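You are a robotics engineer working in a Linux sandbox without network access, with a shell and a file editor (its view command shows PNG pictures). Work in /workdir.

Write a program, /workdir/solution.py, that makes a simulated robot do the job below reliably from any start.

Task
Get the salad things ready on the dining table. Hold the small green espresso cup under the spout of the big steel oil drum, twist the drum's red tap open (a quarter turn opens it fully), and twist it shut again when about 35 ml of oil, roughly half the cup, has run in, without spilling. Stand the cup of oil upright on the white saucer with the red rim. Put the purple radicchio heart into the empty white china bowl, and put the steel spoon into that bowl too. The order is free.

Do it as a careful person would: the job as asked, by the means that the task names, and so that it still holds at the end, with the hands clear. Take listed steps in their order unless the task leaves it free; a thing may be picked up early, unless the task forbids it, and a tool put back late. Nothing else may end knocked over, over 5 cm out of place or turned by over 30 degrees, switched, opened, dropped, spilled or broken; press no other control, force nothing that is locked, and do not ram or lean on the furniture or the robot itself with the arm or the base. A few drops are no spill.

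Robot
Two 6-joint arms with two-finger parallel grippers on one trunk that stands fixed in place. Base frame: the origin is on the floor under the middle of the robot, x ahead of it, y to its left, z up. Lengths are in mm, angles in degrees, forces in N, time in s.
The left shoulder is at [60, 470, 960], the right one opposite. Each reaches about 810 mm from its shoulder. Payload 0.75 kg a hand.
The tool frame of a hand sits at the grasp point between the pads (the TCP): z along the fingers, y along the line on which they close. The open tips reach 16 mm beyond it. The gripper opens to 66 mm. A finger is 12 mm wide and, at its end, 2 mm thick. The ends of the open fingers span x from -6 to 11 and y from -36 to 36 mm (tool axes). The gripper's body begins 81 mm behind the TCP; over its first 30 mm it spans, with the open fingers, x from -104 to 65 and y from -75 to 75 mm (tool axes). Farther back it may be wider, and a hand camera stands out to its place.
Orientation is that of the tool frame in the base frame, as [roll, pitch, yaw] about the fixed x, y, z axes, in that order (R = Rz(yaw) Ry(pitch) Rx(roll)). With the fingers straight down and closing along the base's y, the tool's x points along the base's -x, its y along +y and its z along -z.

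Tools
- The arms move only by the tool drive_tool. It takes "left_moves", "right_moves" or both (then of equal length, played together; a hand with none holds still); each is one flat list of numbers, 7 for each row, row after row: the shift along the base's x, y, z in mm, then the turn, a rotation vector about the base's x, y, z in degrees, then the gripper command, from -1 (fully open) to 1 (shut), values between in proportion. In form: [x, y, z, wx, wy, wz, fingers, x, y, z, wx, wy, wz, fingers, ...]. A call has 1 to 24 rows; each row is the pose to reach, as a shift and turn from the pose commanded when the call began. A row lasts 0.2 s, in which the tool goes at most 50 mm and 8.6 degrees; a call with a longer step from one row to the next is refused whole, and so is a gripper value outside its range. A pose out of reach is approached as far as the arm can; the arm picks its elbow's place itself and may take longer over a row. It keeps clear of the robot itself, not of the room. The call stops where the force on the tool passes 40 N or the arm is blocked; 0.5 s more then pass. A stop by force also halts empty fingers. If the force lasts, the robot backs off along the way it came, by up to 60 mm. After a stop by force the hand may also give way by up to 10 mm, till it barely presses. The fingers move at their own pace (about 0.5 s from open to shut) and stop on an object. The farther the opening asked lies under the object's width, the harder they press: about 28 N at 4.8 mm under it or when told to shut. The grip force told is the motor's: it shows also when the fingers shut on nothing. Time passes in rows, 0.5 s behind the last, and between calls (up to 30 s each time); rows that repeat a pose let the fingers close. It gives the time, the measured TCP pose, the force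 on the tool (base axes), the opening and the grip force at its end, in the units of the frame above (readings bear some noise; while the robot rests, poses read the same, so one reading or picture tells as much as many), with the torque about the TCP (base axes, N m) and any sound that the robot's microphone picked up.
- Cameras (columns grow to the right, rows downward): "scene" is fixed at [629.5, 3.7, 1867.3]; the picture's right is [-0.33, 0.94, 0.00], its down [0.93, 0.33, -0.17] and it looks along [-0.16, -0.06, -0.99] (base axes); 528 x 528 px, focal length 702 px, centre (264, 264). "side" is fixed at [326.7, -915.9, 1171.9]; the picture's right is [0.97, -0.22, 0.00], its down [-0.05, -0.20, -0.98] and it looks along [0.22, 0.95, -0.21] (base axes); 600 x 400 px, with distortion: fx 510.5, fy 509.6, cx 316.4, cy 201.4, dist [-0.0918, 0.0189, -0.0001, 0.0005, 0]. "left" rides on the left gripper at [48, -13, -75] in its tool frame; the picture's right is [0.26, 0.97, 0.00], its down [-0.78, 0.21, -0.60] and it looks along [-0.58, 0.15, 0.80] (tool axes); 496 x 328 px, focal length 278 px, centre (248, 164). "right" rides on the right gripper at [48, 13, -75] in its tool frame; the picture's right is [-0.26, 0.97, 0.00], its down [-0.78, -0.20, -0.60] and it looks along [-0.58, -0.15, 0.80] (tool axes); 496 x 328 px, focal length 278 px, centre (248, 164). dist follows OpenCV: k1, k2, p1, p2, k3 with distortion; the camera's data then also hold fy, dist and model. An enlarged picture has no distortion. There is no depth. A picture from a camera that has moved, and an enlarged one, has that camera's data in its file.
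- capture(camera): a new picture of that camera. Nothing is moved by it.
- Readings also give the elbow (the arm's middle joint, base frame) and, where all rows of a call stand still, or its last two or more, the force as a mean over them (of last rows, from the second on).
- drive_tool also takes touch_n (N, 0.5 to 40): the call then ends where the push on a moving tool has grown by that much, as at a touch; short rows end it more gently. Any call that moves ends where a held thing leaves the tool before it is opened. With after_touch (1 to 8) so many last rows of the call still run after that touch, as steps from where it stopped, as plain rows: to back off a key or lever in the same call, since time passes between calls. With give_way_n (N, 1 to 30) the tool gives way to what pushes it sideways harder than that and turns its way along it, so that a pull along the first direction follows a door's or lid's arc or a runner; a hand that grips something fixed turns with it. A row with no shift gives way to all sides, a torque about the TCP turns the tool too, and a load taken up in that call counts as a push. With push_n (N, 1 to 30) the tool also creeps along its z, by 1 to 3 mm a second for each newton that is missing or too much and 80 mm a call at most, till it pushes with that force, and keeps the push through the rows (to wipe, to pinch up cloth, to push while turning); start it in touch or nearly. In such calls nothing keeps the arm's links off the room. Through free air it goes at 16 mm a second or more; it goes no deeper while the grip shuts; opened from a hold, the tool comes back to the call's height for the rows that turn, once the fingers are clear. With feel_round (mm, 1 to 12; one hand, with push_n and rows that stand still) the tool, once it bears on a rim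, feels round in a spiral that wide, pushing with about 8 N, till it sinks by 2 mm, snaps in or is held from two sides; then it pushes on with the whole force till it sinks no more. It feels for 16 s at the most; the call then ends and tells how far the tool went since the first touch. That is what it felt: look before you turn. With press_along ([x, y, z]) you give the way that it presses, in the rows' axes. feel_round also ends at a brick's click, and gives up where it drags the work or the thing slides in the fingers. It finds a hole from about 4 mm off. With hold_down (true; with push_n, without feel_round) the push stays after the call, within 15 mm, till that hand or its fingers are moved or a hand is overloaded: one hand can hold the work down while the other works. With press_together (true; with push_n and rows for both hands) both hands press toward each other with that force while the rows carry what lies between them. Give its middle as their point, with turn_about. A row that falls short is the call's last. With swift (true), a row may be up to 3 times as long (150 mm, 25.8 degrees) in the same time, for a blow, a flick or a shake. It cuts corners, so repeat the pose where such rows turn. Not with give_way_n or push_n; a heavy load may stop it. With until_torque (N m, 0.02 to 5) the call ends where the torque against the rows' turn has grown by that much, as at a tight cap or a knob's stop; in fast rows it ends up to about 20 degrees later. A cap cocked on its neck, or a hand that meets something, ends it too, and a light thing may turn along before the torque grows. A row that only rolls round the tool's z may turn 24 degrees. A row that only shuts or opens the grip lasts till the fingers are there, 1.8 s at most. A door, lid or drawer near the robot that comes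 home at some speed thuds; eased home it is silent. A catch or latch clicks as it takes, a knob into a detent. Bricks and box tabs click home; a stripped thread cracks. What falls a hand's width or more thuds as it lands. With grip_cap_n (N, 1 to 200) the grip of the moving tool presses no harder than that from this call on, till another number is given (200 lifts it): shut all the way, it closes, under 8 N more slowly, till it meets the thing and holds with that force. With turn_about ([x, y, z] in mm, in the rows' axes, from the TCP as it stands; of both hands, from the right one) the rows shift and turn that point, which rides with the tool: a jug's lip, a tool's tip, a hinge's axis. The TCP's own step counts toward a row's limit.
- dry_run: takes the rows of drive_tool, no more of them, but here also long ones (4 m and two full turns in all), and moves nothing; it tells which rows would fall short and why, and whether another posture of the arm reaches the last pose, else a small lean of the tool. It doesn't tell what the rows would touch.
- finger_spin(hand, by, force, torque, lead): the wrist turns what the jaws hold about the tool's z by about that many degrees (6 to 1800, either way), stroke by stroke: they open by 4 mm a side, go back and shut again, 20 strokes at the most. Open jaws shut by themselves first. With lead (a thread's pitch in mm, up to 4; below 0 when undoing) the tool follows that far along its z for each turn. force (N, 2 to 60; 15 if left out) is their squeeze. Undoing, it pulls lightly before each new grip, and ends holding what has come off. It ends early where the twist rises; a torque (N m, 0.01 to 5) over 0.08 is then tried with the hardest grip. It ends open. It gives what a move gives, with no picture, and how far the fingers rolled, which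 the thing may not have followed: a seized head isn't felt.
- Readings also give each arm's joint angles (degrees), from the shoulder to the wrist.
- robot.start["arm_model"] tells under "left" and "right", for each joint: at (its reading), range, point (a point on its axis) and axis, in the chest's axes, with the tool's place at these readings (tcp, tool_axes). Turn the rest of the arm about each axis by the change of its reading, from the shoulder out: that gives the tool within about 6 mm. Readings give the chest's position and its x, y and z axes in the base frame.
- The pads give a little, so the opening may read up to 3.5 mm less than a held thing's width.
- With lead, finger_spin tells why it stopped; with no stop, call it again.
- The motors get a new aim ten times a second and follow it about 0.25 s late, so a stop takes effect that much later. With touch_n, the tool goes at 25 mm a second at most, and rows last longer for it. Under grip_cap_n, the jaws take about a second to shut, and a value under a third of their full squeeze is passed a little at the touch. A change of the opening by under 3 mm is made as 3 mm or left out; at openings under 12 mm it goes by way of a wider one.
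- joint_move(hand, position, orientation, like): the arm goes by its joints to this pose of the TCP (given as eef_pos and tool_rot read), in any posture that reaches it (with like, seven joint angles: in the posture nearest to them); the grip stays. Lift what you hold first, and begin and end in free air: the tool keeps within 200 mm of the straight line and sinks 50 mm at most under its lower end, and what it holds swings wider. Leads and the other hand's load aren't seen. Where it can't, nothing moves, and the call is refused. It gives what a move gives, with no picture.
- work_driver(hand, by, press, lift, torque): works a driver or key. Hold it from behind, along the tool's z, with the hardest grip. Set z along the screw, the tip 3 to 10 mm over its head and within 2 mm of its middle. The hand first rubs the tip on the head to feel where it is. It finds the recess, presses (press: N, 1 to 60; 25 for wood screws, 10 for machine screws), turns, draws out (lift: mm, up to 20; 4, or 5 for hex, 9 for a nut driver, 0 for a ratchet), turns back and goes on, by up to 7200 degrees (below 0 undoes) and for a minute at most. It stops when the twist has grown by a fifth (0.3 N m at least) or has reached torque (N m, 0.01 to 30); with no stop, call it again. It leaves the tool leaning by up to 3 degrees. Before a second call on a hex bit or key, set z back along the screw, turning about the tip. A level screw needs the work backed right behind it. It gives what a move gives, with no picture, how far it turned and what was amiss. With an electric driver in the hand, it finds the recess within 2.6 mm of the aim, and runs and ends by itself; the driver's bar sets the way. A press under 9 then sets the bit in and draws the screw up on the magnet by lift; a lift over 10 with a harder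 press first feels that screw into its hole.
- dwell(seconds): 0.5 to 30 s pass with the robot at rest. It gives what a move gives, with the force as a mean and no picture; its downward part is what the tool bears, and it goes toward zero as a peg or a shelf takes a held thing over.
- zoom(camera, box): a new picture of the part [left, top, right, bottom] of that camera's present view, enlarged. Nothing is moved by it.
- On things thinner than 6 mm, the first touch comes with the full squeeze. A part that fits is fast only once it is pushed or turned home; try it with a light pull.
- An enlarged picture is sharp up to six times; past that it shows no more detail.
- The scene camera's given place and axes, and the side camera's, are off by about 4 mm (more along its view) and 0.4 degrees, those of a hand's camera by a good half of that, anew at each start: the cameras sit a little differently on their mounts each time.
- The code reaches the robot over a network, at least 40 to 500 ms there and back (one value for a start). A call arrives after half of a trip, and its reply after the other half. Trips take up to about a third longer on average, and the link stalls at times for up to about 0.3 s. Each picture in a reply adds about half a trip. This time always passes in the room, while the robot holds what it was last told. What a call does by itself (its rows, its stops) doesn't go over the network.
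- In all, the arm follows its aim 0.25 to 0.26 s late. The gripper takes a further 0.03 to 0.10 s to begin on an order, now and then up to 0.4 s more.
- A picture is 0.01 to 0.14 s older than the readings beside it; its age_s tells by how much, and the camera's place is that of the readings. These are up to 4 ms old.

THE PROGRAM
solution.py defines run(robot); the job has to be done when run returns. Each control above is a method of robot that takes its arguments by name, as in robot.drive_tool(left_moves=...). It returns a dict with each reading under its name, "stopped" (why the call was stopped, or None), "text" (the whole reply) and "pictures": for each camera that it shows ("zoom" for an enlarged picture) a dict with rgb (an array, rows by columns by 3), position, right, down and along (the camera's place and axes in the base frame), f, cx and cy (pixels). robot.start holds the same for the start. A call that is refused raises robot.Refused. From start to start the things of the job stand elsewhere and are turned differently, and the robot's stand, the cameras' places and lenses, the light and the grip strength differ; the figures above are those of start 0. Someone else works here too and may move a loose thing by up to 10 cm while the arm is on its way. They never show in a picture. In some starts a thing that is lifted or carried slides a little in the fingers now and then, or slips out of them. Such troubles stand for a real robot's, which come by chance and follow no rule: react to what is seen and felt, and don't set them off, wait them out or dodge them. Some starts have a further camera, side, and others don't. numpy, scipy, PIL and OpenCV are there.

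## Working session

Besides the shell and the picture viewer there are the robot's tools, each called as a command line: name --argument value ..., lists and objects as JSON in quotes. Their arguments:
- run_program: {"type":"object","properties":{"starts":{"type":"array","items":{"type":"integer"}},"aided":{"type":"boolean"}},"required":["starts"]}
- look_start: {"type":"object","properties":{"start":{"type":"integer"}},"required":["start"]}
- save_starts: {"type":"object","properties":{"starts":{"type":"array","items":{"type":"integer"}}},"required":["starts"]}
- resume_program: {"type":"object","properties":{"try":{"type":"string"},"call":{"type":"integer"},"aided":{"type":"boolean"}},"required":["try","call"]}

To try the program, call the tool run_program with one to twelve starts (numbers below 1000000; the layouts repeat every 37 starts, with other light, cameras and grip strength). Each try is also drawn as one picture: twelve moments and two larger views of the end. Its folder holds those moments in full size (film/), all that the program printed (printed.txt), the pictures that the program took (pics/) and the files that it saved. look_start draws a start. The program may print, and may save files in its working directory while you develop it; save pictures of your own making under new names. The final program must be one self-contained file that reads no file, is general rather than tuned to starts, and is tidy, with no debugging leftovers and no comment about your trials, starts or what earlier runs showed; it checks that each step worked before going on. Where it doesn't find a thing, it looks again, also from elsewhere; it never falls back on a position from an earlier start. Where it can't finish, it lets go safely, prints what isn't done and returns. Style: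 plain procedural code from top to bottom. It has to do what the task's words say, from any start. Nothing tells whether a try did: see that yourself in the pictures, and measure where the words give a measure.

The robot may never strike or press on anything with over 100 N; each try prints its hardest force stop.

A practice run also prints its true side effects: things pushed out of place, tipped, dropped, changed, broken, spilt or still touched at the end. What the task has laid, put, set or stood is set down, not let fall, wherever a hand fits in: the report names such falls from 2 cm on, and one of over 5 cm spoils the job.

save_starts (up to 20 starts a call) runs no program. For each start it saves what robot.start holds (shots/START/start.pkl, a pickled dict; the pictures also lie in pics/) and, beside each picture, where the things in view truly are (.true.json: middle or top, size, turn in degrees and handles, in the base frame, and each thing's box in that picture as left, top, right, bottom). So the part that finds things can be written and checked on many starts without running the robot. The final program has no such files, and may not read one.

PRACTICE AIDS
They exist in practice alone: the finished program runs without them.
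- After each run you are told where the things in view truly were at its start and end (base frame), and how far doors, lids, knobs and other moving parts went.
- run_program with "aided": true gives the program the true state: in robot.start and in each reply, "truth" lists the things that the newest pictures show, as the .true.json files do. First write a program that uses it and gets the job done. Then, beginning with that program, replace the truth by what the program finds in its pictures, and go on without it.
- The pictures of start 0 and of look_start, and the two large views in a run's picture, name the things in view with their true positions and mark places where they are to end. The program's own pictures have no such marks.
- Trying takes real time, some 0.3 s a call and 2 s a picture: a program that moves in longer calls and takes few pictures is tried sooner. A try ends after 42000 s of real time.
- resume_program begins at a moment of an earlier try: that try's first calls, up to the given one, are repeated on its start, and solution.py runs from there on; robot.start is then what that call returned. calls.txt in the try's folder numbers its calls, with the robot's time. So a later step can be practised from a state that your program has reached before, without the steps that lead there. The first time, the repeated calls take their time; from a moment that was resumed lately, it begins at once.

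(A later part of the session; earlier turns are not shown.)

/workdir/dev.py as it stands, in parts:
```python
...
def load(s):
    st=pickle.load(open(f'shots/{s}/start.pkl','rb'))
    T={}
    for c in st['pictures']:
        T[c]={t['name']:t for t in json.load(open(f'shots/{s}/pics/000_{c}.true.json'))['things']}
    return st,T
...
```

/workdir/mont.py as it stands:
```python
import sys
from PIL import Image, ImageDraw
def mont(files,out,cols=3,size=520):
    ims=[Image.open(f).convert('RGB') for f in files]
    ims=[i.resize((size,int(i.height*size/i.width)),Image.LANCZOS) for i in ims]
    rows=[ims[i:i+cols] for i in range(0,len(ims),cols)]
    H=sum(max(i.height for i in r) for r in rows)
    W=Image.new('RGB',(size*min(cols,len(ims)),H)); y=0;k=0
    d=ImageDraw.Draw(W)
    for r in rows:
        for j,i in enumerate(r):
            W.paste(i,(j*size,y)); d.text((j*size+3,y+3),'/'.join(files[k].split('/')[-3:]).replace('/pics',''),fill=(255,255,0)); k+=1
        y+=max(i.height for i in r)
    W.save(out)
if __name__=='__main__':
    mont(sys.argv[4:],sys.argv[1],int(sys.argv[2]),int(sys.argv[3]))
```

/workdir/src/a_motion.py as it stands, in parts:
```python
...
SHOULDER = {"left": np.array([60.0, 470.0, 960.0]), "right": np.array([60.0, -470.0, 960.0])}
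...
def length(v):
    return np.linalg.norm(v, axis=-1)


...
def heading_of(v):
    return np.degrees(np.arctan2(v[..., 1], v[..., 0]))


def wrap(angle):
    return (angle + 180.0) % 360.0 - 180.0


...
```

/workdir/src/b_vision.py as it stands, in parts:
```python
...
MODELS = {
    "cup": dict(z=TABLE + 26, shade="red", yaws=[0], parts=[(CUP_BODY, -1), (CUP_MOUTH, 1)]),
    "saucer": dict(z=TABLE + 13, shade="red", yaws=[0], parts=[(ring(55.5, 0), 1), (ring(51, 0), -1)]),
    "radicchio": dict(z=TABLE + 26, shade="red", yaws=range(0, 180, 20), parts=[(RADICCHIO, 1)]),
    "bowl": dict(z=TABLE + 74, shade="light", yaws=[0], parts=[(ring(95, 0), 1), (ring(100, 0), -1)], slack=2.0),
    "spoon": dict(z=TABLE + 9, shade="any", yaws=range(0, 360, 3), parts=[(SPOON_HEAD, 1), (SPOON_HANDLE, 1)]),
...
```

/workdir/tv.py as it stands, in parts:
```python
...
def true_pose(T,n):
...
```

```bash
cd /workdir && cat src/b_vision.py && cat tv.py
```

```text
# Seeing

def solid_of(profile):
    return np.vstack([ring(radius, z) for radius, z in profile])


def rounded_box(xs, half_width, half_height):
    return np.vstack([grid((xs[0] + a, xs[1] - a), (b - half_width, half_width - b), (c - half_height, half_height - c))
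                      for a, b, c in 1.5 * (1 - np.eye(3))])


CUP_BODY = solid_of([(16.5, -26), (24.3, -10.4), (26.2, 7), (27.4, 24.5), (26.3, 26)])
CUP_MOUTH = ring(24.8, 25.3)
RADICCHIO = solid_of([(np.cos(a), np.sin(a)) for a in np.linspace(-1.5, 1.5, 13)]) * [37.3, 30, 26]
SPOON_HEAD = ring(1, 0) * [31.5, 19.5, 0] + [63, 0, 5]
SPOON_HANDLE = np.array([[x, side * half, z] for side in (-1, 1)
                         for x, half, z in ((-94, 2, -7), (-88, 6, -6), (-26, 4.5, -1), (26, 2.7, 6))])
LEVER = rounded_box((-6, 53), 6, 6)

# The height of each thing's origin, the shade that sets it off, the yaws to try, and its convex parts;
# a part's sign says whether it has more or less of that shade than what is around it.
MODELS = {
    "cup": dict(z=TABLE + 26, shade="red", yaws=[0], parts=[(CUP_BODY, -1), (CUP_MOUTH, 1)]),
    "saucer": dict(z=TABLE + 13, shade="red", yaws=[0], parts=[(ring(55.5, 0), 1), (ring(51, 0), -1)]),
    "radicchio": dict(z=TABLE + 26, shade="red", yaws=range(0, 180, 20), parts=[(RADICCHIO, 1)]),
    "bowl": dict(z=TABLE + 74, shade="light", yaws=[0], parts=[(ring(95, 0), 1), (ring(100, 0), -1)], slack=2.0),
    "spoon": dict(z=TABLE + 9, shade="any", yaws=range(0, 360, 3), parts=[(SPOON_HEAD, 1), (SPOON_HANDLE, 1)]),
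    "lever": dict(z=TABLE + 114, shade="red", yaws=range(140, 310, 6), parts=[(LEVER, 1)]),
}


def project(picture, points):
    d = points - picture["position"]
    depth = np.maximum(d @ picture["along"], 1.0)
    return (picture["cx"] + 1j * picture["cy"]) + picture["f"] * (d @ picture["right"] + 1j * (d @ picture["down"])) / depth


def sample(image, pixels):
    """An image's values at pixels, which are given as column + 1j * row."""
    at = np.atleast_2d(pixels - 0.5 - 0.5j).astype(np.complex64)
    return cv2.remap(image.astype(np.float32), at.real, at.imag, cv2.INTER_LINEAR).reshape(pixels.shape + image.shape[2:])


def hull_of(pixels):
    return cv2.convexHull(np.c_[pixels.real, pixels.imag].astype(np.float32), returnPoints=False)[:, 0]


def hide(picture, points, margin):
    """Mark the pixels behind a convex body as unseen."""
    pixels = project(picture, points)
    corners = pixels[hull_of(pixels)]
    free = np.ones(picture["seen"].shape, np.uint8)
    cv2.fillConvexPoly(free, np.clip(np.c_[corners.real, corners.imag], -9999, 9999).astype(np.int32), 0)
    picture["seen"] &= cv2.distanceTransform(free, cv2.DIST_L2, 3) > margin * picture["f"]


def facing(picture, centre, radius, grain, along=None):
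    """The picture redrawn around a point, at grain mm a pixel, looking at that point or along a given direction."""
    along = unit(centre - picture["position"]) if along is None else along
    right = unit(picture["right"] - along * (picture["right"] @ along))
    size = int(2 * radius / grain)
    view = dict(position=picture["position"], along=along, right=right, down=np.cross(along, right),
                f=(centre - picture["position"]) @ along / grain, cx=0.0, cy=0.0)
    middle = size * (0.5 + 0.5j) - project(view, centre)
    view.update(cx=middle.real, cy=middle.imag)
    rows, columns = np.mgrid[:size, :size] + 0.5
    rays = along * view["f"] + (columns - view["cx"])[..., None] * right + (rows - view["cy"])[..., None] * view["down"]
    source = project(picture, picture["position"] + rays)
    blur = max(0.5 * picture["f"] / view["f"], 0.4)
    view["rgb"] = sample(cv2.GaussianBlur(picture["rgb"].astype(np.float32), (0, 0), blur), source)
    view["seen"] = cv2.erode(sample(picture["seen"], source), np.ones((5, 5))) > 0.99
    return view


def redness(rgb):
    """Well above zero for red and purple, well below for green, near zero for wood, cloth, china and steel."""
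    return (rgb @ [1.0, -2.0, 1.0]) / (rgb.sum(-1) + 30.0)


def edges(view, shade, blur):
    """Edge strength, up to 1, and direction as complex numbers; for any shade the direction is doubled."""
    rgb = cv2.GaussianBlur(view["rgb"], (0, 0), blur)
    layers = {"red": 6 * redness(rgb)[..., None], "light": 2 * np.log(rgb.mean(-1, keepdims=True) + 20),
              "any": np.log(rgb + 20)}[shade]
    down, right = np.gradient(layers, axis=(0, 1))
    slope = (right + 1j * down) * blur / 0.12
    slope = (slope ** 2).sum(-1) if shade == "any" else slope[..., 0] * np.abs(slope[..., 0])
    return view["seen"] * slope / (np.abs(slope) + 1)


def contour(view, model, x, count=60):
    """Points of the model's outline in its own frame, with their normals in the picture and the edges they expect."""
    points, normals, signs = [], [], []
    for part, sign in model["parts"]:
        corners = part[hull_of(project(view, placed(part, x)))]
        corners = np.vstack([corners, corners[:1]])
        sides = np.diff(project(view, placed(corners, x)))
        run = np.r_[0, np.cumsum(np.abs(sides))]
        at = (np.arange(count) + 0.5) * run[-1] / count
        points.append(np.stack([np.interp(at, run, column) for column in corners.T], -1))
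        normals.append(np.exp(1j * np.angle(-1j * sides))[np.searchsorted(run, at) - 1])
        signs.append(np.full(count, -sign))
    normals = np.concatenate(normals)
    return np.vstack(points), normals, normals ** 2 if model["shade"] == "any" else normals * np.concatenate(signs)


def size_of(model):
    return max(length(part).max() for part, _ in model["parts"])


def search(picture, model, guesses, reach, grain, along=None):
    """Slide the outline of each guessed pose across the picture by up to reach; the pose that fits best."""
    view = facing(picture, guesses[0][:3], reach + size_of(model) + 10, grain, along)
    field = edges(view, model["shade"], 1.0).astype(np.complex64)
    half = int(1.2 * size_of(model) / grain) + 2
    rows, columns = np.indices(field.shape)
    best = (-1.0, guesses[0])
    for x in guesses:
        points, _, expected = contour(view, model, x)
        origin = project(view, x[:3])
        offsets = project(view, placed(points, x)) - origin
        kernel = np.zeros((2 * half + 1,) * 2, np.complex64)
        np.add.at(kernel, tuple(half - np.round([offsets.imag, offsets.real]).astype(int).clip(-half, half)), expected.conj())
        shifts = (columns + 1j * rows + 0.5 + 0.5j - origin) * ((x[:3] - view["position"]) @ view["along"]) / view["f"]
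        scores = np.where(np.abs(shifts) <= reach, fftconvolve(field, kernel, "same").real / len(points), -1)
        shift = shifts.flat[scores.argmax()]
        if scores.max() > best[0]:
            best = (scores.max(), np.r_[x[:3] + shift.real * view["right"] + shift.imag * view["down"], x[3:]])
    return best[1]


def fit(picture, model, x, guess, doubt, grain=0.5):
    """Draw the outline onto the nearest edges; gives the pose and the share of the outline that edges confirm."""
    view = facing(picture, x[:3], size_of(model) + 15, grain)
    field = edges(view, model["shade"], 1.4)
    slack = model.get("slack", 1.0)
    for reach in (4.0, 2.5, 1.5, 1.2):
        points, normals, expected = contour(view, model, x)
        offsets = np.arange(-reach * slack, reach * slack + 0.01, 0.1) / grain
        pixels = project(view, placed(points, x))[:, None] + offsets * normals[:, None]
        found = sample(np.dstack([field.real, field.imag]), pixels) @ [1, 1j]
        strength = (found * expected.conj()[:, None]).real
        weights = np.maximum(strength / (1.001 - np.abs(found)), 0) ** 3 + 1e-9
        targets = (pixels * weights).sum(1) / weights.sum(1)
        clear = strength.max(1) > 0.25

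        def residuals(trial):
            off = ((project(view, placed(points, trial)) - targets) / normals).real * grain / (0.3 * reach * slack)
            return np.r_[clear * np.sign(off) * np.sqrt(np.log1p(off ** 2)), (trial - guess) / doubt]

        x = least_squares(residuals, x, x_scale=doubt, max_nfev=12).x
    seen = sample(view["seen"], project(view, placed(points, x))) > 0.5
    return x, clear.sum() / max(seen.sum(), 0.45 * len(seen))


def upright(point, yaw=0.0):
    return np.r_[point, yaw, 0.0, 0.0]


def find_on_table(picture, name, centre, reach, grain, yaws=None):
    """A thing standing on the table, in a picture from above."""
    model = MODELS[name]
    guesses = [upright([*centre[:2], model["z"]], yaw) for yaw in (model["yaws"] if yaws is None else yaws)]
    x = search(picture, model, guesses, reach, grain, -UP)
    return fit(picture, model, x, x, [5, 5, 0.1, 10, 0.1, 0.1])


def find_near(picture, model, guess, turns, tilt_doubt):
    """A thing that a hand camera sees within about 35 mm of where it is expected."""
    sight = unit(guess[:3] - picture["position"])
    guesses = [guess + np.r_[sight * depth, yaw, 0, 0] for depth in (0, -7, 7, -14, 14, -21, 21) for yaw in turns]
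    x = search(picture, model, guesses, 35.0, 1.2)
    return fit(picture, model, x, np.r_[x[:4], guess[4:]], [10, 10, 10, 10, tilt_doubt, tilt_doubt])


def handle_yaw(picture, cup):
    yaws = np.arange(0.0, 360.0, 3.0)
    points = np.stack([cup[:3] + radius * level(yaws) + z * UP for radius, z in ((38, 18), (42, 16), (46, 12))])
    view = facing(picture, cup[:3], 60.0, 0.7)
    return yaws[sample(redness(view["rgb"]), project(view, points)).sum(0).argmin()]
exec(open('src/a_motion.py').read()); exec(open('src/b_vision.py').read())
import dev,time,sys
from PIL import Image
np.set_printoptions(precision=1,suppress=True,linewidth=200)
NAMES={'cup':'espresso cup','saucer':'saucer','radicchio':'radicchio heart','bowl':'china bowl','spoon':'spoon','lever':'oil tap'}
def true_pose(T,n):
    t=T.get(NAMES[n])
    if t is None: return None
    c=np.array(t['centre'],float); yaw=t.get('yaw',0)
    if n=='cup': c=c-11*level(yaw)
    if n=='saucer': c[2]=803
    if n=='bowl': c[2]=864
    if n=='radicchio': yaw+=90
    if n=='lever': c=np.array([*t['pivot'][:2],904.]); yaw=225+t['now']
    return upright(c,yaw)
def prep(p):
    p=dict(p)
    for k in ('position','right','down','along'): p[k]=np.array(p[k],float)
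    p['seen']=np.ones(p['rgb'].shape[:2],bool); return p
def drawn(p,model,x,size=240,rad=None):
    rad=rad or size_of(model)+20
    v=facing(p,x[:3],rad,2*rad/size); im=np.clip(v['rgb'],0,255).astype(np.uint8); im[~v['seen']]=im[~v['seen']]//2+np.uint8([0,0,90])
    for a in project(v,placed(contour(v,model,x)[0],x)): cv2.circle(im,(int(a.real),int(a.imag)),1,(0,255,255),-1)
    return cv2.resize(im,(size,size))
def sheet(ims,cols,path='/tmp/m.png'):
    ims=ims+[0*ims[0]]*(-len(ims)%cols)
    Image.fromarray(np.vstack([np.hstack(ims[i:i+cols]) for i in range(0,len(ims),cols)])).save(path)
def one(s):
    st,T=dev.load(s); p=prep(st['pictures']['scene']); out=f'{s:2d} '; bad=[]
    for n in MODELS:
        t0=time.time(); x,q=find_on_table(p,n,np.array([580,-20]),400,2.0); t=true_pose(T['scene'],n)
        e=x[:2]-t[:2] if t is not None else np.zeros(2)
        if n=='cup': x[3]=handle_yaw(p,x)
        dy=wrap(x[3]-t[3]) if t is not None else 0
        if n=='radicchio': dy=wrap(2*dy)/2
        out+=f'| {n[:3]} {e[0]:4.0f} {e[1]:4.0f} '+(f'{dy:4.0f} ' if n not in('saucer','bowl') else '')+f'q{q:.2f} '
        if length(e)>16 or q<.45: bad.append(drawn(p,MODELS[n],x))
    return out,bad
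if __name__=='__main__':
    from multiprocessing import Pool
    t0=time.time(); R=Pool(4).map(one,range(27))
    for o,b in R: print(o)
    print(time.time()-t0); B=sum([b for o,b in R],[])
    if B: sheet(B[:24],6)
```

```bash
cd /workdir && cat geo.py && cat t3.py && cat o2.py
```

```text
def hand_boxes(width):
    """The hand as boxes in its tool frame: x range, y range, z range."""
    half = width / 2
    boxes = [((-35, 32), (-74, 74), (-96, -88)), ((-22, 22), (-74, 74), (-90, -66)),
             ((44, 65), (-25, 25), (-94, -72)), ((22, 48), (-14, 14), (-92, -80)),
             ((-107, -57), (-23, 23), (-135, -95)), ((-60, -25), (-14, 14), (-135, -112)),
             ((-30, 28), (-35, 35), (-220, -96))]
    for xs, near, far, zs in (((-8, 8), 0, 3, (8, 16)), ((-13, 13), 1, 8, (-6, 8)), ((-20, 19), 3, 15, (-24, -6)),
                              ((-29, 27), 6, 24, (-48, -24)), ((-24, 24), 7, 25, (-66, -48))):
        boxes += [(xs, (half + near, half + far), zs), (xs, (-half - far, -half - near), zs)]
    return np.array(boxes, float)


def hand_points(width):
    points = [box_corners(*(np.linspace(a, b, int((b - a) / 32) + 2) for a, b in box)) for box in hand_boxes(width)[:7]]
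    for side in (-1, 1):
        corners = finger_corners(width, side)
        points += [corners[:4] + t * (corners[4:] - corners[:4]) for t in (0, 0.15, 0.3, 0.5, 0.75, 1)]
    return np.vstack(points)


def box_distance(points, box):
    box = np.asarray(box, float)
    d = np.abs(points - box.mean(1)) - np.diff(box)[:, 0] / 2
    return np.linalg.norm(np.maximum(d, 0), axis=-1) + np.minimum(d.max(-1), 0)


def post_distance(points, centre, radius, top):
    out, over = np.hypot(points[..., 0] - centre[0], points[..., 1] - centre[1]) - radius, points[..., 2] - top
    return np.hypot(np.maximum(out, 0), np.maximum(over, 0)) + np.minimum(np.maximum(out, over), 0)


def spread(points, tcp, axes):
    return tcp[..., None, :] + points @ np.swapaxes(axes, -1, -2)


def room_distance(points, tap):
    """Distance to the drum, its block, the fruit bowl and the chair backs; measured from the tap (x along the shut lever)."""
    p = (points - tap[:3] * [1, 1, 0]) @ turn([0, 0, tap[3]])
    return np.min([post_distance(p, (-193, 0), 132, 1230), box_distance(p, ((-330, -58), (-136, 136), (0, 841))),
                   post_distance(p, (-150, 355), 175, 1010),
                   box_distance(p, ((-380, 38), (-320, -262), (0, 892))), box_distance(p, ((322, 385), (190, 600), (0, 874)))], 0)


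def tap_distance(points, tap):
    p = (points - tap[:3] * [1, 1, 0]) @ turn([0, 0, tap[3]])
    return np.min([box_distance(p, ((-65, 12), (-9, 9), (872, 898))), box_distance(p, ((-7, 7), (-7, 7), (852, 880))),
                   box_distance(p, ((-6, 53), (-6, 6), (898, 910)))], 0)
exec(open('core.py').read()); exec(open('vis.py').read()); exec(open('geo.py').read())
import itertools
u=level(225.);v=level(135.)
def fork(tap,delta,theta,g,side,depth=18):
    """TCP so that the finger on `side` (+1 left) touches the lever at theta"""
    f=level(45.+delta); l=level(135.+delta)
    d=level(225.+theta); n=level(135.+theta)
    tip=tap[:3]+d*53
    c=[tip+side*6*n, tip-d*depth+side*6*n]
    lat=max(side*(p@l) for p in c)*side-side*g/2
    fw=(tap[:3]+u*53)@f+depth-15
    if theta>delta:
        # fingertip contact
        t=(fw+15-(tap[:3]+side*6*n)@f)/(d@f); lat=(tap[:3]+side*6*n+t*d)@l-side*g/2
    return f*fw+l*lat+UP*tap[2]
for piv in ([608.5,71],[679,71],[608,142],[643,106]):
    tap=np.array([*piv,904,225.]); print('== tap',piv)
    RC=[]
    for dh,dip,g in itertools.product((0,5,10,15,20),(15,20,25,30,35),(22,)):
        R=tool_axes(45.+dh,dip+0.,180.)
        P=np.array([fork(tap,dh,0,g,-1)+v*2,fork(tap,dh,0,g,1),fork(tap,dh,36,g,1)])+[0,0,3]
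        Rr=tool_axes(45.+dh,dip-5.,180.)
        q=arm_joints('right',P+[0,0,14]-u*10,np.array([Rr]*3))[0]
        if np.isnan(q).any() or q[:,1].max()>69 or q[:,3].min()<20: continue
        RC.append((dh,dip,g,P,R,q))
    print([(c[0],c[1],int(c[5][:,1].max().round())) for c in RC])
    out=[]
    for h,dip,z,back,cu,cv in itertools.product((-40,-35,-30,-25),(28,32,36,40),(826,),(2,),(0,6),(7,)):
        R=tool_axes(h+0.,dip+0.); P=np.array([*piv,z+2.])-level(h+0.)*back+u*cu+v*cv
        q=arm_joints('left',P,R)[0]
        if np.isnan(q).any() or q[1]>68: continue
        pts=spread(hand_points(53),P,R)
        env=room_distance(pts,tap).min(); tp=tap_distance(pts,tap).min(); tb=(pts[:,2]-790)[:-48].min()
        for dh,dr,g,PR,RR,qr in RC:
            rp=(spread(hand_points(g),PR,np.array([RR]*3)).reshape(-1,3)-P)@R
            d=min(box_distance(rp,b).min() for b in hand_boxes(53))
            lp=(pts[None]-PR[:,None])@RR
            d=min(d,min(box_distance(lp,b).min() for b in hand_boxes(g)))
            out.append([min(d,env,tb+2),d,env,tp,tb,h,dip,cu,cv,dh,dr])
    out=np.array(out); out=out[np.argsort(-out[:,0]-.01*out[:,1])]
    print('score d env tap table | h dip cu cv | dh dr')
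    for dip in (28,32,36,40): print(out[(out[:,6]==dip)][:1].round(), out[(out[:,6]==dip)&(out[:,9]<=10)][:1].round())
exec(open('core.py').read()); exec(open('vis.py').read())
from dev import loadpic
from PIL import Image
import time
def sample(image, pixels):
    flat = (pixels.reshape(-1, pixels.shape[-2], 2) - 0.5).astype(np.float32)
    return cv2.remap(image, flat[..., 0], flat[..., 1], cv2.INTER_LINEAR, borderValue=np.nan).reshape(pixels.shape[:-1])
def fit_mouth(p, hidden, guess, doubt, coarse=True):
    r,g,b=np.moveaxis(cv2.GaussianBlur(p['rgb'].astype(np.float32),(0,0),0.8),-1,0)
    green=(g-(r+b)/2)/(np.maximum(r+g+b,150)+20); green[hidden]=np.nan
    x=np.array(guess,float); doubt=np.array(doubt,float)
    if coarse:
        steps=np.arange(-20,20.1,1.25)
        shifts=box_corners(steps,steps,np.arange(-18,19,6))@np.array([p['right'],p['down'],p['along']])
        out,inn=(sample(green,project(p,placed(ring(rr,0),x)+shifts[:,None])) for rr in (26.3,23))
        sc=np.nan_to_num(np.clip(out-inn,-.04,.04)).mean(1)
        x[:3]+=shifts[sc.argmax()]
    around=ring(1,0,90)
    for reach in (4,2.5,1.5):
        radii=25+np.arange(-reach-1,reach+1.01,.25)
        px=project(p,placed(around[:,None]*radii[:,None],x))
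        v=sample(green,px); step=v[:,8:]-v[:,:-8]
        step=(v[:,4:]-v[:,:-4]); step=step[:,2:-2]
        ok=~np.isnan(step).any(1); step=np.nan_to_num(step); k=step.argmax(1)
        ok&=step.max(1)>.012
        e=px[np.arange(90),k+4][ok]
        def res(x):
            n=placed(UP,x)-x[:3]
            rays=at_height(p,e,x[2])-p['position']
            hit=p['position']+rays*((x[:3]-p['position'])@n/(rays@n))[:,None]
            d=(np.linalg.norm(hit-x[:3],axis=1)-25)/.4
            return np.r_[np.sign(d)*np.sqrt(np.log1p(d*d)),(x-guess)/doubt]
        s=least_squares(res,x,x_scale=doubt,max_nfev=15); x=s.x
    return x,e,np.mean(np.abs(s.fun[:-6])<.9)*ok.mean()
if __name__=='__main__':
  P='runs/008_start1/pics/'
  ims=[]
  for n,t in (('105',125),('109',129.2),('112',131.1),('114',133.7),('116',136.4),('119',139.1),('121',141.8),('141',164.2),('140',163)):
    p=loadpic(P+n+('_zoom.png' if n!='140' else '_right.png')); rgb=p['rgb']
    K=3 if n!='141' else 1
    p=dict(p,rgb=cv2.resize(rgb,None,fx=K,fy=K,interpolation=cv2.INTER_CUBIC),f=p['f']*K,cx=p['cx']*K,cy=p['cy']*K)
    hid=cv2.dilate((tint(p['rgb'],'red')>.2).astype(np.uint8),np.ones((7,7)))>0
    t0=time.time()
    x,e,q=fit_mouth(p,hid,[628,72,862,0,4,-5],[15,15,15,1,5,5])
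    print(n,x,q,time.time()-t0)
    im=p['rgb'].copy()
    for a in e: cv2.circle(im,tuple(int(z) for z in a),1,(255,255,0),-1)
    for a in project(p,placed(ring(25,0,60),x)): cv2.circle(im,tuple(int(z) for z in a),1,(0,255,255),-1)
    # unwrap
    far=heading_of(x[:3]-p['position']); phi=far+np.arange(100,-100,-1.); hs=np.arange(52,0,-.25)
    rin=np.interp(hs,[0,15.6,33,50.5],[14.2,22,23.9,25])
    W=placed(level(phi)[None]*rin[:,None,None]+(hs-51.3)[:,None,None]*UP,x)
    uv=project(p,W).astype(np.float32)-.5
    un=cv2.remap(p['rgb'],uv[...,0],uv[...,1],cv2.INTER_LINEAR)
    for h in range(10,52,10): un[int((52-h)*4),::4]=(0,255,255)
    c=project(p,x[:3]); r=int(p['f']*36/np.linalg.norm(x[:3]-p['position']))
    crop=cv2.getRectSubPix(im,(2*r,2*r),tuple(c))
    ims.append(np.hstack([cv2.resize(crop,(260,260)),cv2.resize(un,(230,260))]))
  Image.fromarray(np.vstack([np.hstack(ims[i:i+3]) for i in (0,3,6)])).save('/tmp/m.png')
```

```bash
cd /workdir && cat vis.py && cat dev.py && cat e8.py && ls runs && ls runs/017_start7 runs/017_start7/pics && cat shots/0/pics/000_scene.true.json 2>/dev/null | head -100
```

```text
def project(picture, points):
    d = points - picture["position"]
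    depth = np.maximum(d @ picture["along"], 1.0)
    return np.stack([picture["cx"] + picture["f"] * (d @ picture["right"]) / depth,
                     picture["cy"] + picture["f"] * (d @ picture["down"]) / depth], -1)


def at_height(picture, pixels, z):
    pixels = np.asarray(pixels, float)
    rays = (picture["along"] + (pixels[..., :1] - picture["cx"]) / picture["f"] * picture["right"]
            + (pixels[..., 1:] - picture["cy"]) / picture["f"] * picture["down"])
    return picture["position"] + rays * (z - picture["position"][2]) / rays[..., 2:]


def tint(rgb, colour):
    r, g, b = np.moveaxis(cv2.GaussianBlur(rgb.astype(np.float32), (0, 0), 0.8), -1, 0)
    excess = {"red": r - np.maximum(g, b), "green": g - np.maximum(r, b),
              "purple": np.minimum(r - g, 2 * (b - g) + 0.5 * (r - g)), "yellow": np.minimum(r, g) - b}[colour]
    return excess / (r + g + b + 20)


def ring(radius, z, count=36):
    return radius * level(np.arange(count) * 360.0 / count) + [0, 0, z]


def box_corners(xs, ys, zs):
    return np.array([[x, y, z] for x in xs for y in ys for z in zs], float)


def shadow(picture, points, margin=0):
    mask = np.zeros(picture["rgb"].shape[:2], np.uint8)
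    hull = cv2.convexHull(np.clip(project(picture, points) - 0.5, -9999, 9999).astype(np.float32))
    cv2.fillConvexPoly(mask, np.round(hull).astype(np.int32), 1)
    if margin:
        mask = cv2.distanceTransform(1 - mask, cv2.DIST_L2, 3) <= margin
    return mask > 0


def finger_corners(width, side):
    half = width / 2
    return np.vstack([box_corners((-7, 8), (half, half + 3), (16,)),
                      box_corners((-29, 27), (half + 7, half + 24), (-45,))]) * [1, side, 1]


def behind_fingers(picture, tcp, axes, width):
    margin = 0.035 * picture["f"]
    return np.any([shadow(picture, tcp + finger_corners(width, side) @ axes.T, margin) for side in (-1, 1)], 0)


def outline(mask, hidden):
    contours = cv2.findContours(mask.astype(np.uint8), cv2.RETR_EXTERNAL, cv2.CHAIN_APPROX_NONE)[0]
    edge = np.vstack(contours)[:, 0]
    rows, columns = mask.shape
    inside = (edge.min(1) > 1) & (edge[:, 0] < columns - 2) & (edge[:, 1] < rows - 2)
    edge = edge[inside & ~hidden[edge[:, 1], edge[:, 0]]]
    return edge[::max(1, len(edge) // 200)] + 0.5


def outside_by(hull_points, pixels):
    corners = cv2.convexHull(hull_points.astype(np.float32), returnPoints=False)[:, 0]
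    corners = hull_points[corners]
    sides = np.roll(corners, -1, 0) - corners
    normals = unit(np.c_[sides[:, 1], -sides[:, 0]])
    return (pixels @ normals.T - dot(corners, normals)).max(1)


def fit_outline(picture, edge, parts, guess, doubt):
    """Fit x, y, z and the turns about z, x, y of convex parts to outline pixels; also gives the share that fits."""
    guess, doubt = np.array(guess, float), np.array(doubt, float)
    scale = picture["f"] / np.linalg.norm(guess[:3] - picture["position"])

    def misfit(x):
        d = np.array([outside_by(project(picture, placed(part, x)), edge) + 0.5 for part in parts])
        return d[np.abs(d).argmin(0), np.arange(len(edge))] / scale

    def centring(x):
        return np.r_[(project(picture, placed(parts[0], x)).mean(0) - edge.mean(0)) / scale, (x - guess) / doubt]

    def residuals(x, width):
        d = misfit(x) / width
        return np.r_[np.sign(d) * np.sqrt(np.log1p(d * d) * 60 / len(edge)), (x - guess) / doubt]

    fits = []
    for x in (guess, least_squares(centring, guess, x_scale=doubt).x):
        for width in (5.0, 1.5, 0.5):
            result = least_squares(residuals, x, x_scale=doubt, max_nfev=20, args=(width,))
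            x = result.x
        fits.append(result)
    x = min(fits, key=lambda result: result.cost).x
    return x, np.mean(np.abs(misfit(x)) < 0.7 + 0.7 / scale)


def placed(shape, x):
    return shape @ (turn([x[4], x[5], 0]) @ turn([0, 0, x[3]])).T + x[:3]


def look_at(robot, camera, centre, radius):
    """An enlarged picture of a ball of space."""
    view = dict(robot.start["pictures"][camera]) if "pictures" in robot.start and camera in robot.start["pictures"] else VIEWS[camera]
    if camera in SHOULDER:
        view = dict(view, **hand_camera(camera))
    rows, columns = view["rgb"].shape[:2]
    reach = max(view["f"] * radius / np.linalg.norm(centre - view["position"]), rows / 12)
    reach = min(reach * 1.1, rows / 2)
    u, v = np.clip(project(view, centre), reach, [columns - reach, rows - reach])
    box = [int(u - reach), int(v - reach), int(u + reach), int(v + reach)]
    return robot.zoom(camera=camera, box=box)["pictures"]["zoom"]


def hand_camera(hand):
    tcp, axes = pose(hand)
    side = -MIRROR[hand]
    along = unit([-0.576, 0.156 * side, 0.802])
    right = unit(np.cross([0, 0, 1], along) * -side * side)
    return {"position": tcp + axes @ [48, -13 * side, -75], "along": axes @ along, "right": axes @ right,
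            "down": axes @ np.cross(along, right)}


def biggest(m):
    n,l,st,_=cv2.connectedComponentsWithStats(m.astype(np.uint8)); return l==1+np.argmax(st[1:,4])


CUP = [np.vstack([ring(r, z) for z, r in ((0, 16.5), (15.6, 24.3), (33, 26.2), (50.5, 27.4), (52, 26.3))]), ring(26.3, 51)]
LEVER = [np.vstack([box_corners((-6 + a, 53 - a), (b - 6, 6 - b), (c - 6, 6 - c))
                    for a, b, c in ((0, 1.5, 1.5), (1.5, 0, 1.5), (1.5, 1.5, 0))])]
import json,pickle,numpy as np,cv2
from PIL import Image
def load(s):
    st=pickle.load(open(f'shots/{s}/start.pkl','rb'))
    T={}
    for c in st['pictures']:
        T[c]={t['name']:t for t in json.load(open(f'shots/{s}/pics/000_{c}.true.json'))['things']}
    return st,T
def loadpic(path):
    p=json.load(open(path.replace('.png','.json')))
    for k in ('position','right','down','along'): p[k]=np.array(p[k],float)
    p['rgb']=np.array(Image.open(path).convert('RGB'))
    return p
def proj(p,P):
    d=np.asarray(P,float)-p['position']
    x=d@p['right']/(d@p['along']); y=d@p['down']/(d@p['along'])
    if 'dist' in p:
        k=p['dist']; r2=x*x+y*y; s=1+k[0]*r2+k[1]*r2*r2
        return np.stack([p['cx']+p['f']*x*s,p['cy']+p['fy']*y*s],-1)
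    return np.stack([p['cx']+p['f']*x,p['cy']+p['f']*y],-1)
def ray(p,uv):
    uv=np.asarray(uv,float)
    x=(uv[...,0]-p['cx'])/p['f']; y=(uv[...,1]-p['cy'])/p.get('fy',p['f'])
    if 'dist' in p:
        k=p['dist']; x0,y0=x,y
        for _ in range(8):
            r2=x*x+y*y; s=1+k[0]*r2+k[1]*r2*r2; x,y=x0/s,y0/s
    return x[...,None]*p['right']+y[...,None]*p['down']+p['along']
def onz(p,uv,z):
    r=ray(p,uv); return p['position']+r*((z-p['position'][2])/r[...,2])[...,None]
def ortho(p,z,x0,x1,y0,y1,s=1.0):
    X,Y=np.meshgrid(np.arange(x1,x0,-1/s),np.arange(y1,y0,-1/s),indexing='ij')
    uv=proj(p,np.stack([X,Y,np.full_like(X,z)],-1)).astype(np.float32)
    return cv2.remap(p['rgb'],uv[...,0]-.5,uv[...,1]-.5,cv2.INTER_CUBIC)
np.set_printoptions(precision=1,suppress=True,linewidth=200)
def project(picture, points):
    d = points - picture["position"]
    depth = np.maximum(d @ picture["along"], 1.0)
    return np.stack([picture["cx"] + picture["f"] * (d @ picture["right"]) / depth,
                     picture["cy"] + picture["f"] * (d @ picture["down"]) / depth], -1)
def zoomat(robot,cam,c,rad):
    view=robot.start['pictures'][cam]
    rows, columns = view["rgb"].shape[:2]
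    reach = max(view["f"] * rad / length(c - view["position"]),20)
    u, v = np.clip(project(view, c), reach, [columns - reach, rows - reach])
    return robot.zoom(camera=cam, box=[int(u - reach), int(v - reach), int(u + reach), int(v + reach)])
def hover(robot,hand,tcp,axes):
    q=arm_joints(hand,tcp,axes); a=arms[hand]
    follow(robot,hand,a['joints']+eased(18)*(q-a['joints'])); print('travel',a['tcp']-tcp,a['joints'],a['sag'])
    for k in range(3):
        move(robot,hand,tcp,axes); print('  fix',a['tcp']-tcp,turn_of(a['axes']@axes.T),a['sag'])
    robot.capture(camera=hand)
def run(robot):
    for h in SHOULDER: arms[h]={'width':WIDE}
    take_readings(robot.start)
    T={t['name']:t for t in robot.start['truth']}
    for h in SHOULDER: swing_to(robot,h,PARKED); print(arms[h]['joints'])
    robot.capture(camera='scene')
    for n,r in (('spoon',105),('china bowl',115),('saucer',70),('radicchio heart',60),('espresso cup',60)):
        for cam in ('scene','side'): zoomat(robot,cam,np.array(T[n]['centre']),r)
    c=np.array(T['radicchio heart']['centre']); R=tool_axes(40.,38.)
    hover(robot,'right',c-R[:,2]*70+[0,0,20],R)
    hover(robot,'right',c-R[:,2]*55,R)
    hover(robot,'right',c-R[:,2]*100+[0,0,100],R)
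    c=np.array(T['china bowl']['centre']); R=tool_axes(24.,55.)
    hover(robot,'right',c+[-30,-10,110],R)
    c=np.array(T['spoon']['centre']); y=T['spoon']['yaw']; az=heading_of(c-SHOULDER['right']); y=y if abs(wrap(y-az))<90 else y+180
    R=tool_axes(y+0.,70.)
    hover(robot,'right',c+[0,0,130]-R[:,2]*20,R)
    hover(robot,'right',c-R[:,2]*70,R)
    move(robot,'right',c+[0,0,150],R)
    swing_to(robot,'right',PARKED)
    c=np.array(T['espresso cup']['centre']); R=tool_axes(-40.,35.)
    hover(robot,'left',c-R[:,2]*110+[0,0,40],R)
    hover(robot,'left',c-R[:,2]*70+[0,0,14],R)
    move(robot,'left',c-R[:,2]*70+[0,0,80],R)
    c=np.array(T['saucer']['centre']); R=tool_axes(heading_of(c-SHOULDER['left']),35.)
    hover(robot,'left',c+[0,0,110],R)
003_start0
004_start0
005_start0
005_start1
006_start1
007_start1
008_start1
009_start1
010_start1
011_start1
012_start1
013_start1
014_start1
015_start1
016_start1
017_start0
017_start12
017_start7
runs/017_start7:
calls.txt
film
film.png
pics
printed.txt
solution.py

runs/017_start7/pics:
000_left.json
000_left.png
000_right.json
000_right.png
000_scene.json
000_scene.png
000_side.json
000_side.png
003_scene.json
003_scene.png
004_zoom.json
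004_zoom.png
005_zoom.json
005_zoom.png
006_zoom.json
006_zoom.png
007_zoom.json
007_zoom.png
008_zoom.json
008_zoom.png
009_zoom.json
009_zoom.png
010_zoom.json
010_zoom.png
011_zoom.json
011_zoom.png
012_zoom.json
012_zoom.png
013_zoom.json
013_zoom.png
019_right.json
019_right.png
025_right.json
025_right.png
031_right.json
031_right.png
037_right.json
037_right.png
043_right.json
043_right.png
049_right.json
049_right.png
058_left.json
058_left.png
064_left.json
064_left.png
072_left.json
072_left.png
{"time_s": 0.0, "things": [{"name": "espresso cup", "centre": [405.0, 144.0, 816.0], "size": [77.0, 55.0, 52.0], "yaw": -47.0, "tilt": 0, "foot_top_z": [790.0, 842.0], "box": [378, 256, 429, 296]}, {"name": "saucer", "centre": [497.0, 15.0, 797.0], "size": [116.0, 116.0, 15.0], "yaw": -154.0, "tilt": 0, "foot_top_z": [790.0, 805.0], "box": [262, 273, 338, 349]}, {"name": "radicchio heart", "centre": [658.0, -35.0, 816.0], "size": [60.0, 75.0, 52.0], "yaw": 135.0, "tilt": 0, "foot_top_z": [790.0, 842.0], "box": [211, 377, 254, 426]}, {"name": "china bowl", "centre": [700.0, -219.0, 829.0], "size": [196.0, 196.0, 77.0], "yaw": 135.0, "tilt": 0, "foot_top_z": [790.0, 868.0], "box": [24, 313, 171, 462]}, {"name": "spoon", "centre": [546.0, -146.0, 799.0], "size": [189.0, 39.0, 18.0], "yaw": -149.0, "tilt": 0, "foot_top_z": [790.0, 808.0], "handles": [[568.0, -132.0, 798.0]], "box": [170, 246, 206, 367]}, {"name": "oil tap", "centre": [592.0, 55.0, 904.0], "handles": [[584.0, 46.0, 904.0]], "moves": "turns", "axis": [0.0, 0.0, 1.0], "pivot": [609.0, 71.0, 902.0], "now": 0.0, "shut_open": [0.0, 90.0], "box": [295, 355, 322, 400]}]}
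```

View /workdir/start0/pics/000_scene.png

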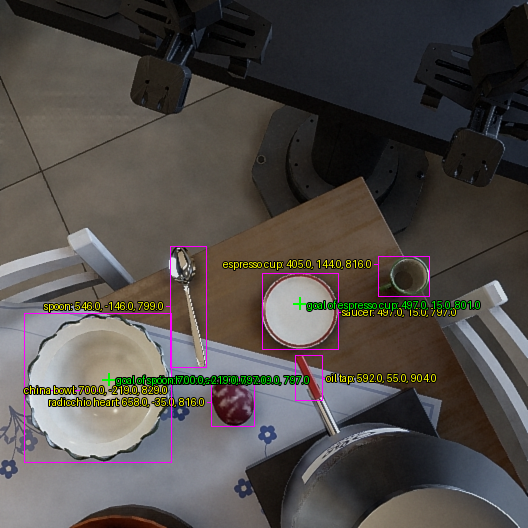

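View /workdir/start0/pics/000_side.png

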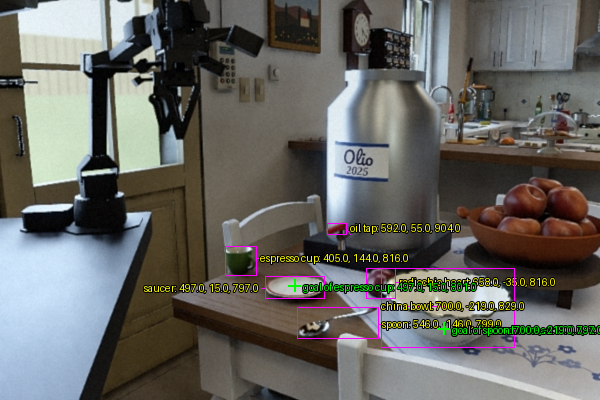

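```bash
cd /workdir && cat > lay.py <<'E'
exec(open('tv.py').read().split("def one")[0])
for s in range(27):
    st,T=dev.load(s); T={**T.get('side',{}),**T['scene']}
    o=f'{s:2d} '+('S' if 'side' in st['pictures'] else ' ')
    for n in MODELS:
        t=true_pose(T,n)
        if t is None: o+=f'| {n} none'; continue
        h='left' if n in('cup','saucer') else 'right'
        d=t[:3]-SHOULDER[h]
        o+=f'| {n[:3]} {t[0]:4.0f} {t[1]:4.0f} '+(f'y{wrap(t[3]):4.0f} ' if n in('cup','spoon','radicchio') else '')+f'r{length(d[:2]):3.0f} a{heading_of(d):3.0f} '
    print(o)
E
python lay.py; cat runs/017_start7/printed.txt | head -60
```

```text
 0 S| cup  397  152 y -47 r464 a-43 | sau  497   15 r631 a-46 | rad  658  -35 y-135 r739 a 36 | bow  700 -219 r687 a 21 | spo  546 -146 y-149 r584 a 34 | lev  609   71 r771 a 45 
 1 S| cup  468  126 y 135 r533 a-40 | sau  354   48 r514 a-55 | rad  658  -35 y-135 r739 a 36 | bow  700 -219 r687 a 21 | spo  515  -81 y -72 r599 a 41 | lev  608   71 r770 a 45 
 2 S| cup  475   89 y 140 r564 a-43 | sau  381    4 r566 a-55 | rad  658  -35 y-135 r739 a 36 | bow  700 -219 r687 a 21 | spo  505  -98 y-158 r580 a 40 | lev  608   71 r770 a 45 
 3 S| cup  539  126 y 135 r589 a-36 | sau  432   53 r559 a-48 | rad  672  -69 y-168 r732 a 33 | bow  771 -219 r754 a 19 | spo  557  -47 y  50 r653 a 40 | lev  679   71 r822 a 41 
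 4 S| cup  468  126 y 135 r533 a-40 | sau  494    8 r634 a-47 | rad  658  -35 y-135 r739 a 36 | bow  700 -219 r687 a 21 | spo  530 -136 y-151 r577 a 35 | lev  608   71 r770 a 45 
 5 S| cup  468  126 y 135 r533 a-40 | sau  398   -4 r582 a-55 | rad  658  -35 y-135 r739 a 36 | bow  700 -219 r687 a 21 | spo  526 -103 y-166 r593 a 38 | lev  608   71 r770 a 45 
 6 S| cup  441  110 y 137 r524 a-43 | sau  339   36 r516 a-57 | rad  614  -59 y  50 r690 a 37 | bow  700 -219 r687 a 21 | spo  465  -72 y  30 r568 a 45 | lev  608   71 r770 a 45 
 7 S| cup  468  126 y 135 r533 a-40 | sau  374    2 r564 a-56 | rad  658  -35 y-135 r739 a 36 | bow  700 -219 r687 a 21 | spo  499  -81 y  23 r587 a 42 | lev  608   71 r770 a 45 
 8 S| cup  453  123 y 132 r525 a-41 | sau  363   17 r545 a-56 | rad  658  -35 y-135 r739 a 36 | bow  700 -219 r687 a 21 | spo  494  -99 y-167 r571 a 41 | lev  608   71 r770 a 45 
 9 S| cup  403  148 y -52 r471 a-43 | sau  443  -16 r619 a-52 | rad  658  -35 y-135 r739 a 36 | bow  700 -219 r687 a 21 | spo  548 -139 y-119 r590 a 34 | lev  608   71 r770 a 45 
10 S| cup  468  197 y 135 r491 a-34 | sau  379   65 r516 a-52 | rad  658   35 y-135 r783 a 40 | bow  700 -148 r716 a 27 | spo  487    2 y  53 r636 a 48 | lev  608  142 r821 a 48 
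11 S| cup  468  126 y 135 r533 a-40 | sau  368   43 r526 a-54 | rad  658  -35 y-135 r739 a 36 | bow  700 -219 r687 a 21 | spo  512  -98 y-179 r585 a 39 | lev  608   71 r770 a 45 
12 S| cup  447  124 y 128 r519 a-42 | sau  496   -3 r643 a-47 | rad  658  -35 y-135 r739 a 36 | bow  700 -219 r687 a 21 | spo  483 -136 y 130 r539 a 38 | lev  608   71 r770 a 45 
13 S| cup  468  126 y 135 r533 a-40 | sau  380   13 r558 a-55 | rad  658  -35 y-135 r739 a 36 | bow  700 -219 r687 a 21 | spo  527 -112 y  76 r588 a 37 | lev  608   71 r770 a 45 
14 S| cup  530   96 y 120 r601 a-38 | sau  385   91 r499 a-49 | rad  609   24 y-133 r739 a 42 | bow  735 -184 r733 a 23 | spo  526  -66 y -23 r617 a 41 | lev  644  106 r820 a 45 
15 S| cup  467  107 y-127 r545 a-42 | sau  354   24 r534 a-57 | rad  658  -35 y-135 r739 a 36 | bow  700 -219 r687 a 21 | spo  461  -23 y-134 r601 a 48 | lev  608   71 r770 a 45 
16 S| cup  468  126 y 135 r533 a-40 | sau  366   43 r525 a-54 | rad  658  -35 y-135 r739 a 36 | bow  700 -219 r687 a 21 | spo  496 -107 y   1 r567 a 40 | lev  608   71 r770 a 45 
17 S| cup  468  126 y 135 r533 a-40 | sau  409  -11 r594 a-54 | rad  658  -35 y-135 r739 a 36 | bow  700 -219 r687 a 21 | spo  552 -135 y  48 r595 a 34 | lev  608   71 r770 a 45 
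18 S| cup  468  126 y 135 r533 a-40 | sau  403    4 r579 a-54 | rad  658  -35 y-135 r739 a 36 | bow  700 -219 r687 a 21 | spo  530 -132 y  36 r579 a 36 | lev  608   71 r770 a 45 
19 S| cup  518   48 y -46 r623 a-43 | sau  416  103 r511 a-46 | rad  658  -35 y-135 r739 a 36 | bow  700 -219 r687 a 21 | spo  520  -89 y 146 r597 a 40 | lev  608   71 r770 a 45 
20 S| cup  468  126 y 135 r533 a-40 | sau  491   -4 r641 a-48 | rad  658  -35 y-135 r739 a 36 | bow  700 -219 r687 a 21 | spo  516 -120 y-135 r575 a 38 | lev  608   71 r770 a 45 
21 S| cup  451  111 y -48 r530 a-43 | sau  382   28 r547 a-54 | rad  658  -35 y-135 r739 a 36 | bow  700 -219 r687 a 21 | spo  491  -75 y-138 r585 a 43 | lev  608   71 r770 a 45 
22 S| cup  422   96 y -53 r521 a-46 | sau  331   37 r511 a-58 | rad  658  -35 y-135 r739 a 36 | bow  700 -219 r687 a 21 | spo  529 -118 y-134 r586 a 37 | lev  608   71 r770 a 45 
23 S| cup  468  126 y 135 r533 a-40 | sau  388   -8 r580 a-56 | rad  658  -35 y-135 r739 a 36 | bow  700 -219 r687 a 21 | spo  513 -110 y  74 r579 a 38 | lev  608   71 r770 a 45 
24 S| cup  468  126 y 135 r533 a-40 | sau  375   -4 r569 a-56 | rad  658  -35 y-135 r739 a 36 | bow  700 -219 r687 a 21 | spo  532 -137 y  30 r578 a 35 | lev  608   71 r770 a 45 
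25 S| cup  468  126 y 135 r533 a-40 | sau  443  -21 r623 a-52 | rad  658  -35 y-135 r739 a 36 | bow  700 -219 r687 a 21 | spo  516 -120 y-135 r575 a 38 | lev  608   71 r770 a 45 
26 S| cup  508  124 y -31 r566 a-38 | sau  453   28 r591 a-48 | rad  673  -61 y -59 r737 a 34 | bow  771 -219 r754 a 19 | spo  569  -17 y  54 r681 a 42 | lever none
[ 10.2 -28.8  -0.  124.8   0.1  50.3   0. ]
[ 10.4 -28.6  -0.  124.8  -0.1  50.3   0.5]
travel [-0.3 -0.7 -6.5] [ 34.4  46.    0.   69.3  18.8  14.1 -22. ] [-0.1  1.6  0.   0.3  0.   0.3 -0. ]
  fix [ 0.2  0.2 -3.7] [-0.3  0.   0.2] [-0.1  2.   0.   0.1  0.   0.3 -0. ]
  fix [-0.7 -0.3 -0.8] [-0.2  0.1  0.1] [-0.1  2.   0.   0.1 -0.   0.4 -0. ]
  fix [1.  0.7 1.5] [ 0.4 -0.3 -0.2] [-0.   2.   0.   0.1  0.  -0.1  0. ]
travel [-1.3  0.6  2.3] [ 34.7  50.2   0.   65.7  19.5  12.8 -22.5] [ 0.1  1.6  0.   0.5 -0.  -0.2 -0. ]
  fix [-0.6 -0.5 -0.7] [ 0.2  0.6 -0.1] [-0.   1.6  0.   0.6  0.  -0.2 -0. ]
  fix [-0.3  0.4  0.1] [-0.   0.2 -0.1] [ 0.   1.6  0.   0.4 -0.   0.1  0. ]
  fix [ 0.4 -0.7 -0.9] [ 0.2  0.  -0. ] [-0.1  1.6  0.   0.5  0.  -0.1 -0. ]
travel [-0.8 -0.  -1.9] [ 34.1  33.3   0.   71.8  12.1  23.8 -14.9] [-0.1  1.6  0.   0.6  0.   0.  -0. ]
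  fix [-0.1  1.   0.5] [-0.1 -0.2  0.3] [-0.   1.7  0.   0.5  0.   0.  -0. ]
  fix [-0.3  0.4  0.6] [-0. -0.  0.] [ 0.   1.7  0.   0.5 -0.   0.   0. ]
  fix [ 0.2 -0.4  0.3] [ 0.2 -0.1  0.2] [-0.1  1.7  0.   0.7  0.  -0.2 -0. ]
travel [-0.1  1.2  2.4] [21.2 41.9  0.  55.5  1.8 47.8 -3.7] [ 0.1  1.7  0.   0.1 -0.   0.4  0. ]
  fix [ 0.6 -1.1 -1.9] [-0.1 -0.   0. ] [-0.   1.7  0.   0.2  0.   0.2 -0. ]
  fix [-0.1 -0.1  3.1] [-0.1  0.1  0. ] [-0.   1.7  0.  -0.3 -0.   0.8  0. ]
  fix [-0.2  0.1 -4. ] [ 0.2 -0.1 -0.1] [-0.   1.7  0.   0.6  0.  -0.2  0. ]
travel [-0.5 -1.3  0.5] [44.2 34.3  0.  63.  -8.  64.6 23.6] [-0.   1.7  0.   0.5 -0.   0.3  0. ]
  fix [-0.3  1.1 -0.8] [ 0.4 -0.   0.1] [-0.   1.7  0.   0.5  0.   0.3 -0. ]
  fix [-0.8  1.1  1.4] [0.2 0.1 0.1] [-0.   1.6  0.   0.5  0.   0.3 -0. ]
  fix [ 1.1  0.1 -0.6] [ 0.4 -0.2  0.1] [-0.   1.5  0.   0.8  0.  -0.4 -0. ]
travel [0.1 0.8 2.4] [45.  35.7  0.  76.7 -9.9 49.5 27.4] [ 0.1  1.5  0.   0.4 -0.   0.2  0. ]
  fix [ 0.6 -0.1 -1.5] [ 0.1  0.2 -0.1] [-0.1  1.7  0.   0.3  0.   0.2 -0. ]
  fix [-2.  -0.7 -1.7] [-0.4  0.5 -0.2] [0.  1.8 0.  0.3 0.  0.2 0. ]
  fix [1.4 0.2 1.4] [ 0.3 -0.4 -0.1] [ 0.   1.8  0.   0.4 -0.  -0.3  0. ]
travel [ 0.2  0.2 -1.4] [ 39.9   2.1   0.  136.4  -0.9 -13.3   1. ] [-0.2  1.2  0.   0.4 -0.   0.1  0. ]
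  fix [-0.2 -1.9  5.2] [-0.6 -0.5  0. ] [ 0.2  1.2  0.   0.3  0.  -0.  -0. ]
  fix [-0.6  1.2 -1.5] [0.4 0.1 0.1] [ 0.2  1.2  0.   0.4  0.  -0.  -0. ]
  fix [2.2 1.7 0.4] [-0.  -0.1  0.4] [-0.1  1.2  0.   0.4  0.  -0.1 -0. ]
travel [-2.  -2.3 -0.7] [ 40.4  15.    0.  131.2  -0.3 -20.8   0.1] [ 0.2  1.2  0.   0.3 -0.   0.5  0. ]
  fix [1.6 0.9 0.5] [-0.5 -0.2  0.3] [ 0.2  1.2  0.   0.3 -0.   0.4  0. ]
  fix [1.5 1.1 4.1] [-0.3 -0.2  0.4] [ 0.   1.2  0.   0.3  0.   0.5 -0. ]
  fix [ 0.7 -1.1  1.2] [-0.5 -0.3 -0.3] [-0.1  1.3  0.   0.3 -0.  -0.2  0. ]
travel [ 0.8  1.7 -4.2] [ 56.   22.9   0.  107.4   0.2  -4.6  -0.2] [ 0.   1.7  0.   0.2  0.   0.3 -0. ]
  fix [ 1.2 -0.4  5.9] [-0.6 -0.2  0.3] [ 0.   1.7  0.   0.2  0.   0.3 -0. ]
  fix [ 0.5 -0.6  1.9] [-0.5 -0.3  0.1] [ 0.   1.6  0.   0.3  0.  -0.3  0. ]
  fix [-0.1  1.1 -0.8] [0.4 0.3 0.1] [ 0.   1.5  0.   0.3  0.  -0.3 -0. ]
```

```bash
cd /workdir && python mont.py /tmp/m.png 3 500 runs/017_start{7,0,12}/pics/003_scene.png shots/{3,10,14}/pics/000_scene.png
```

```text
(no output)
```

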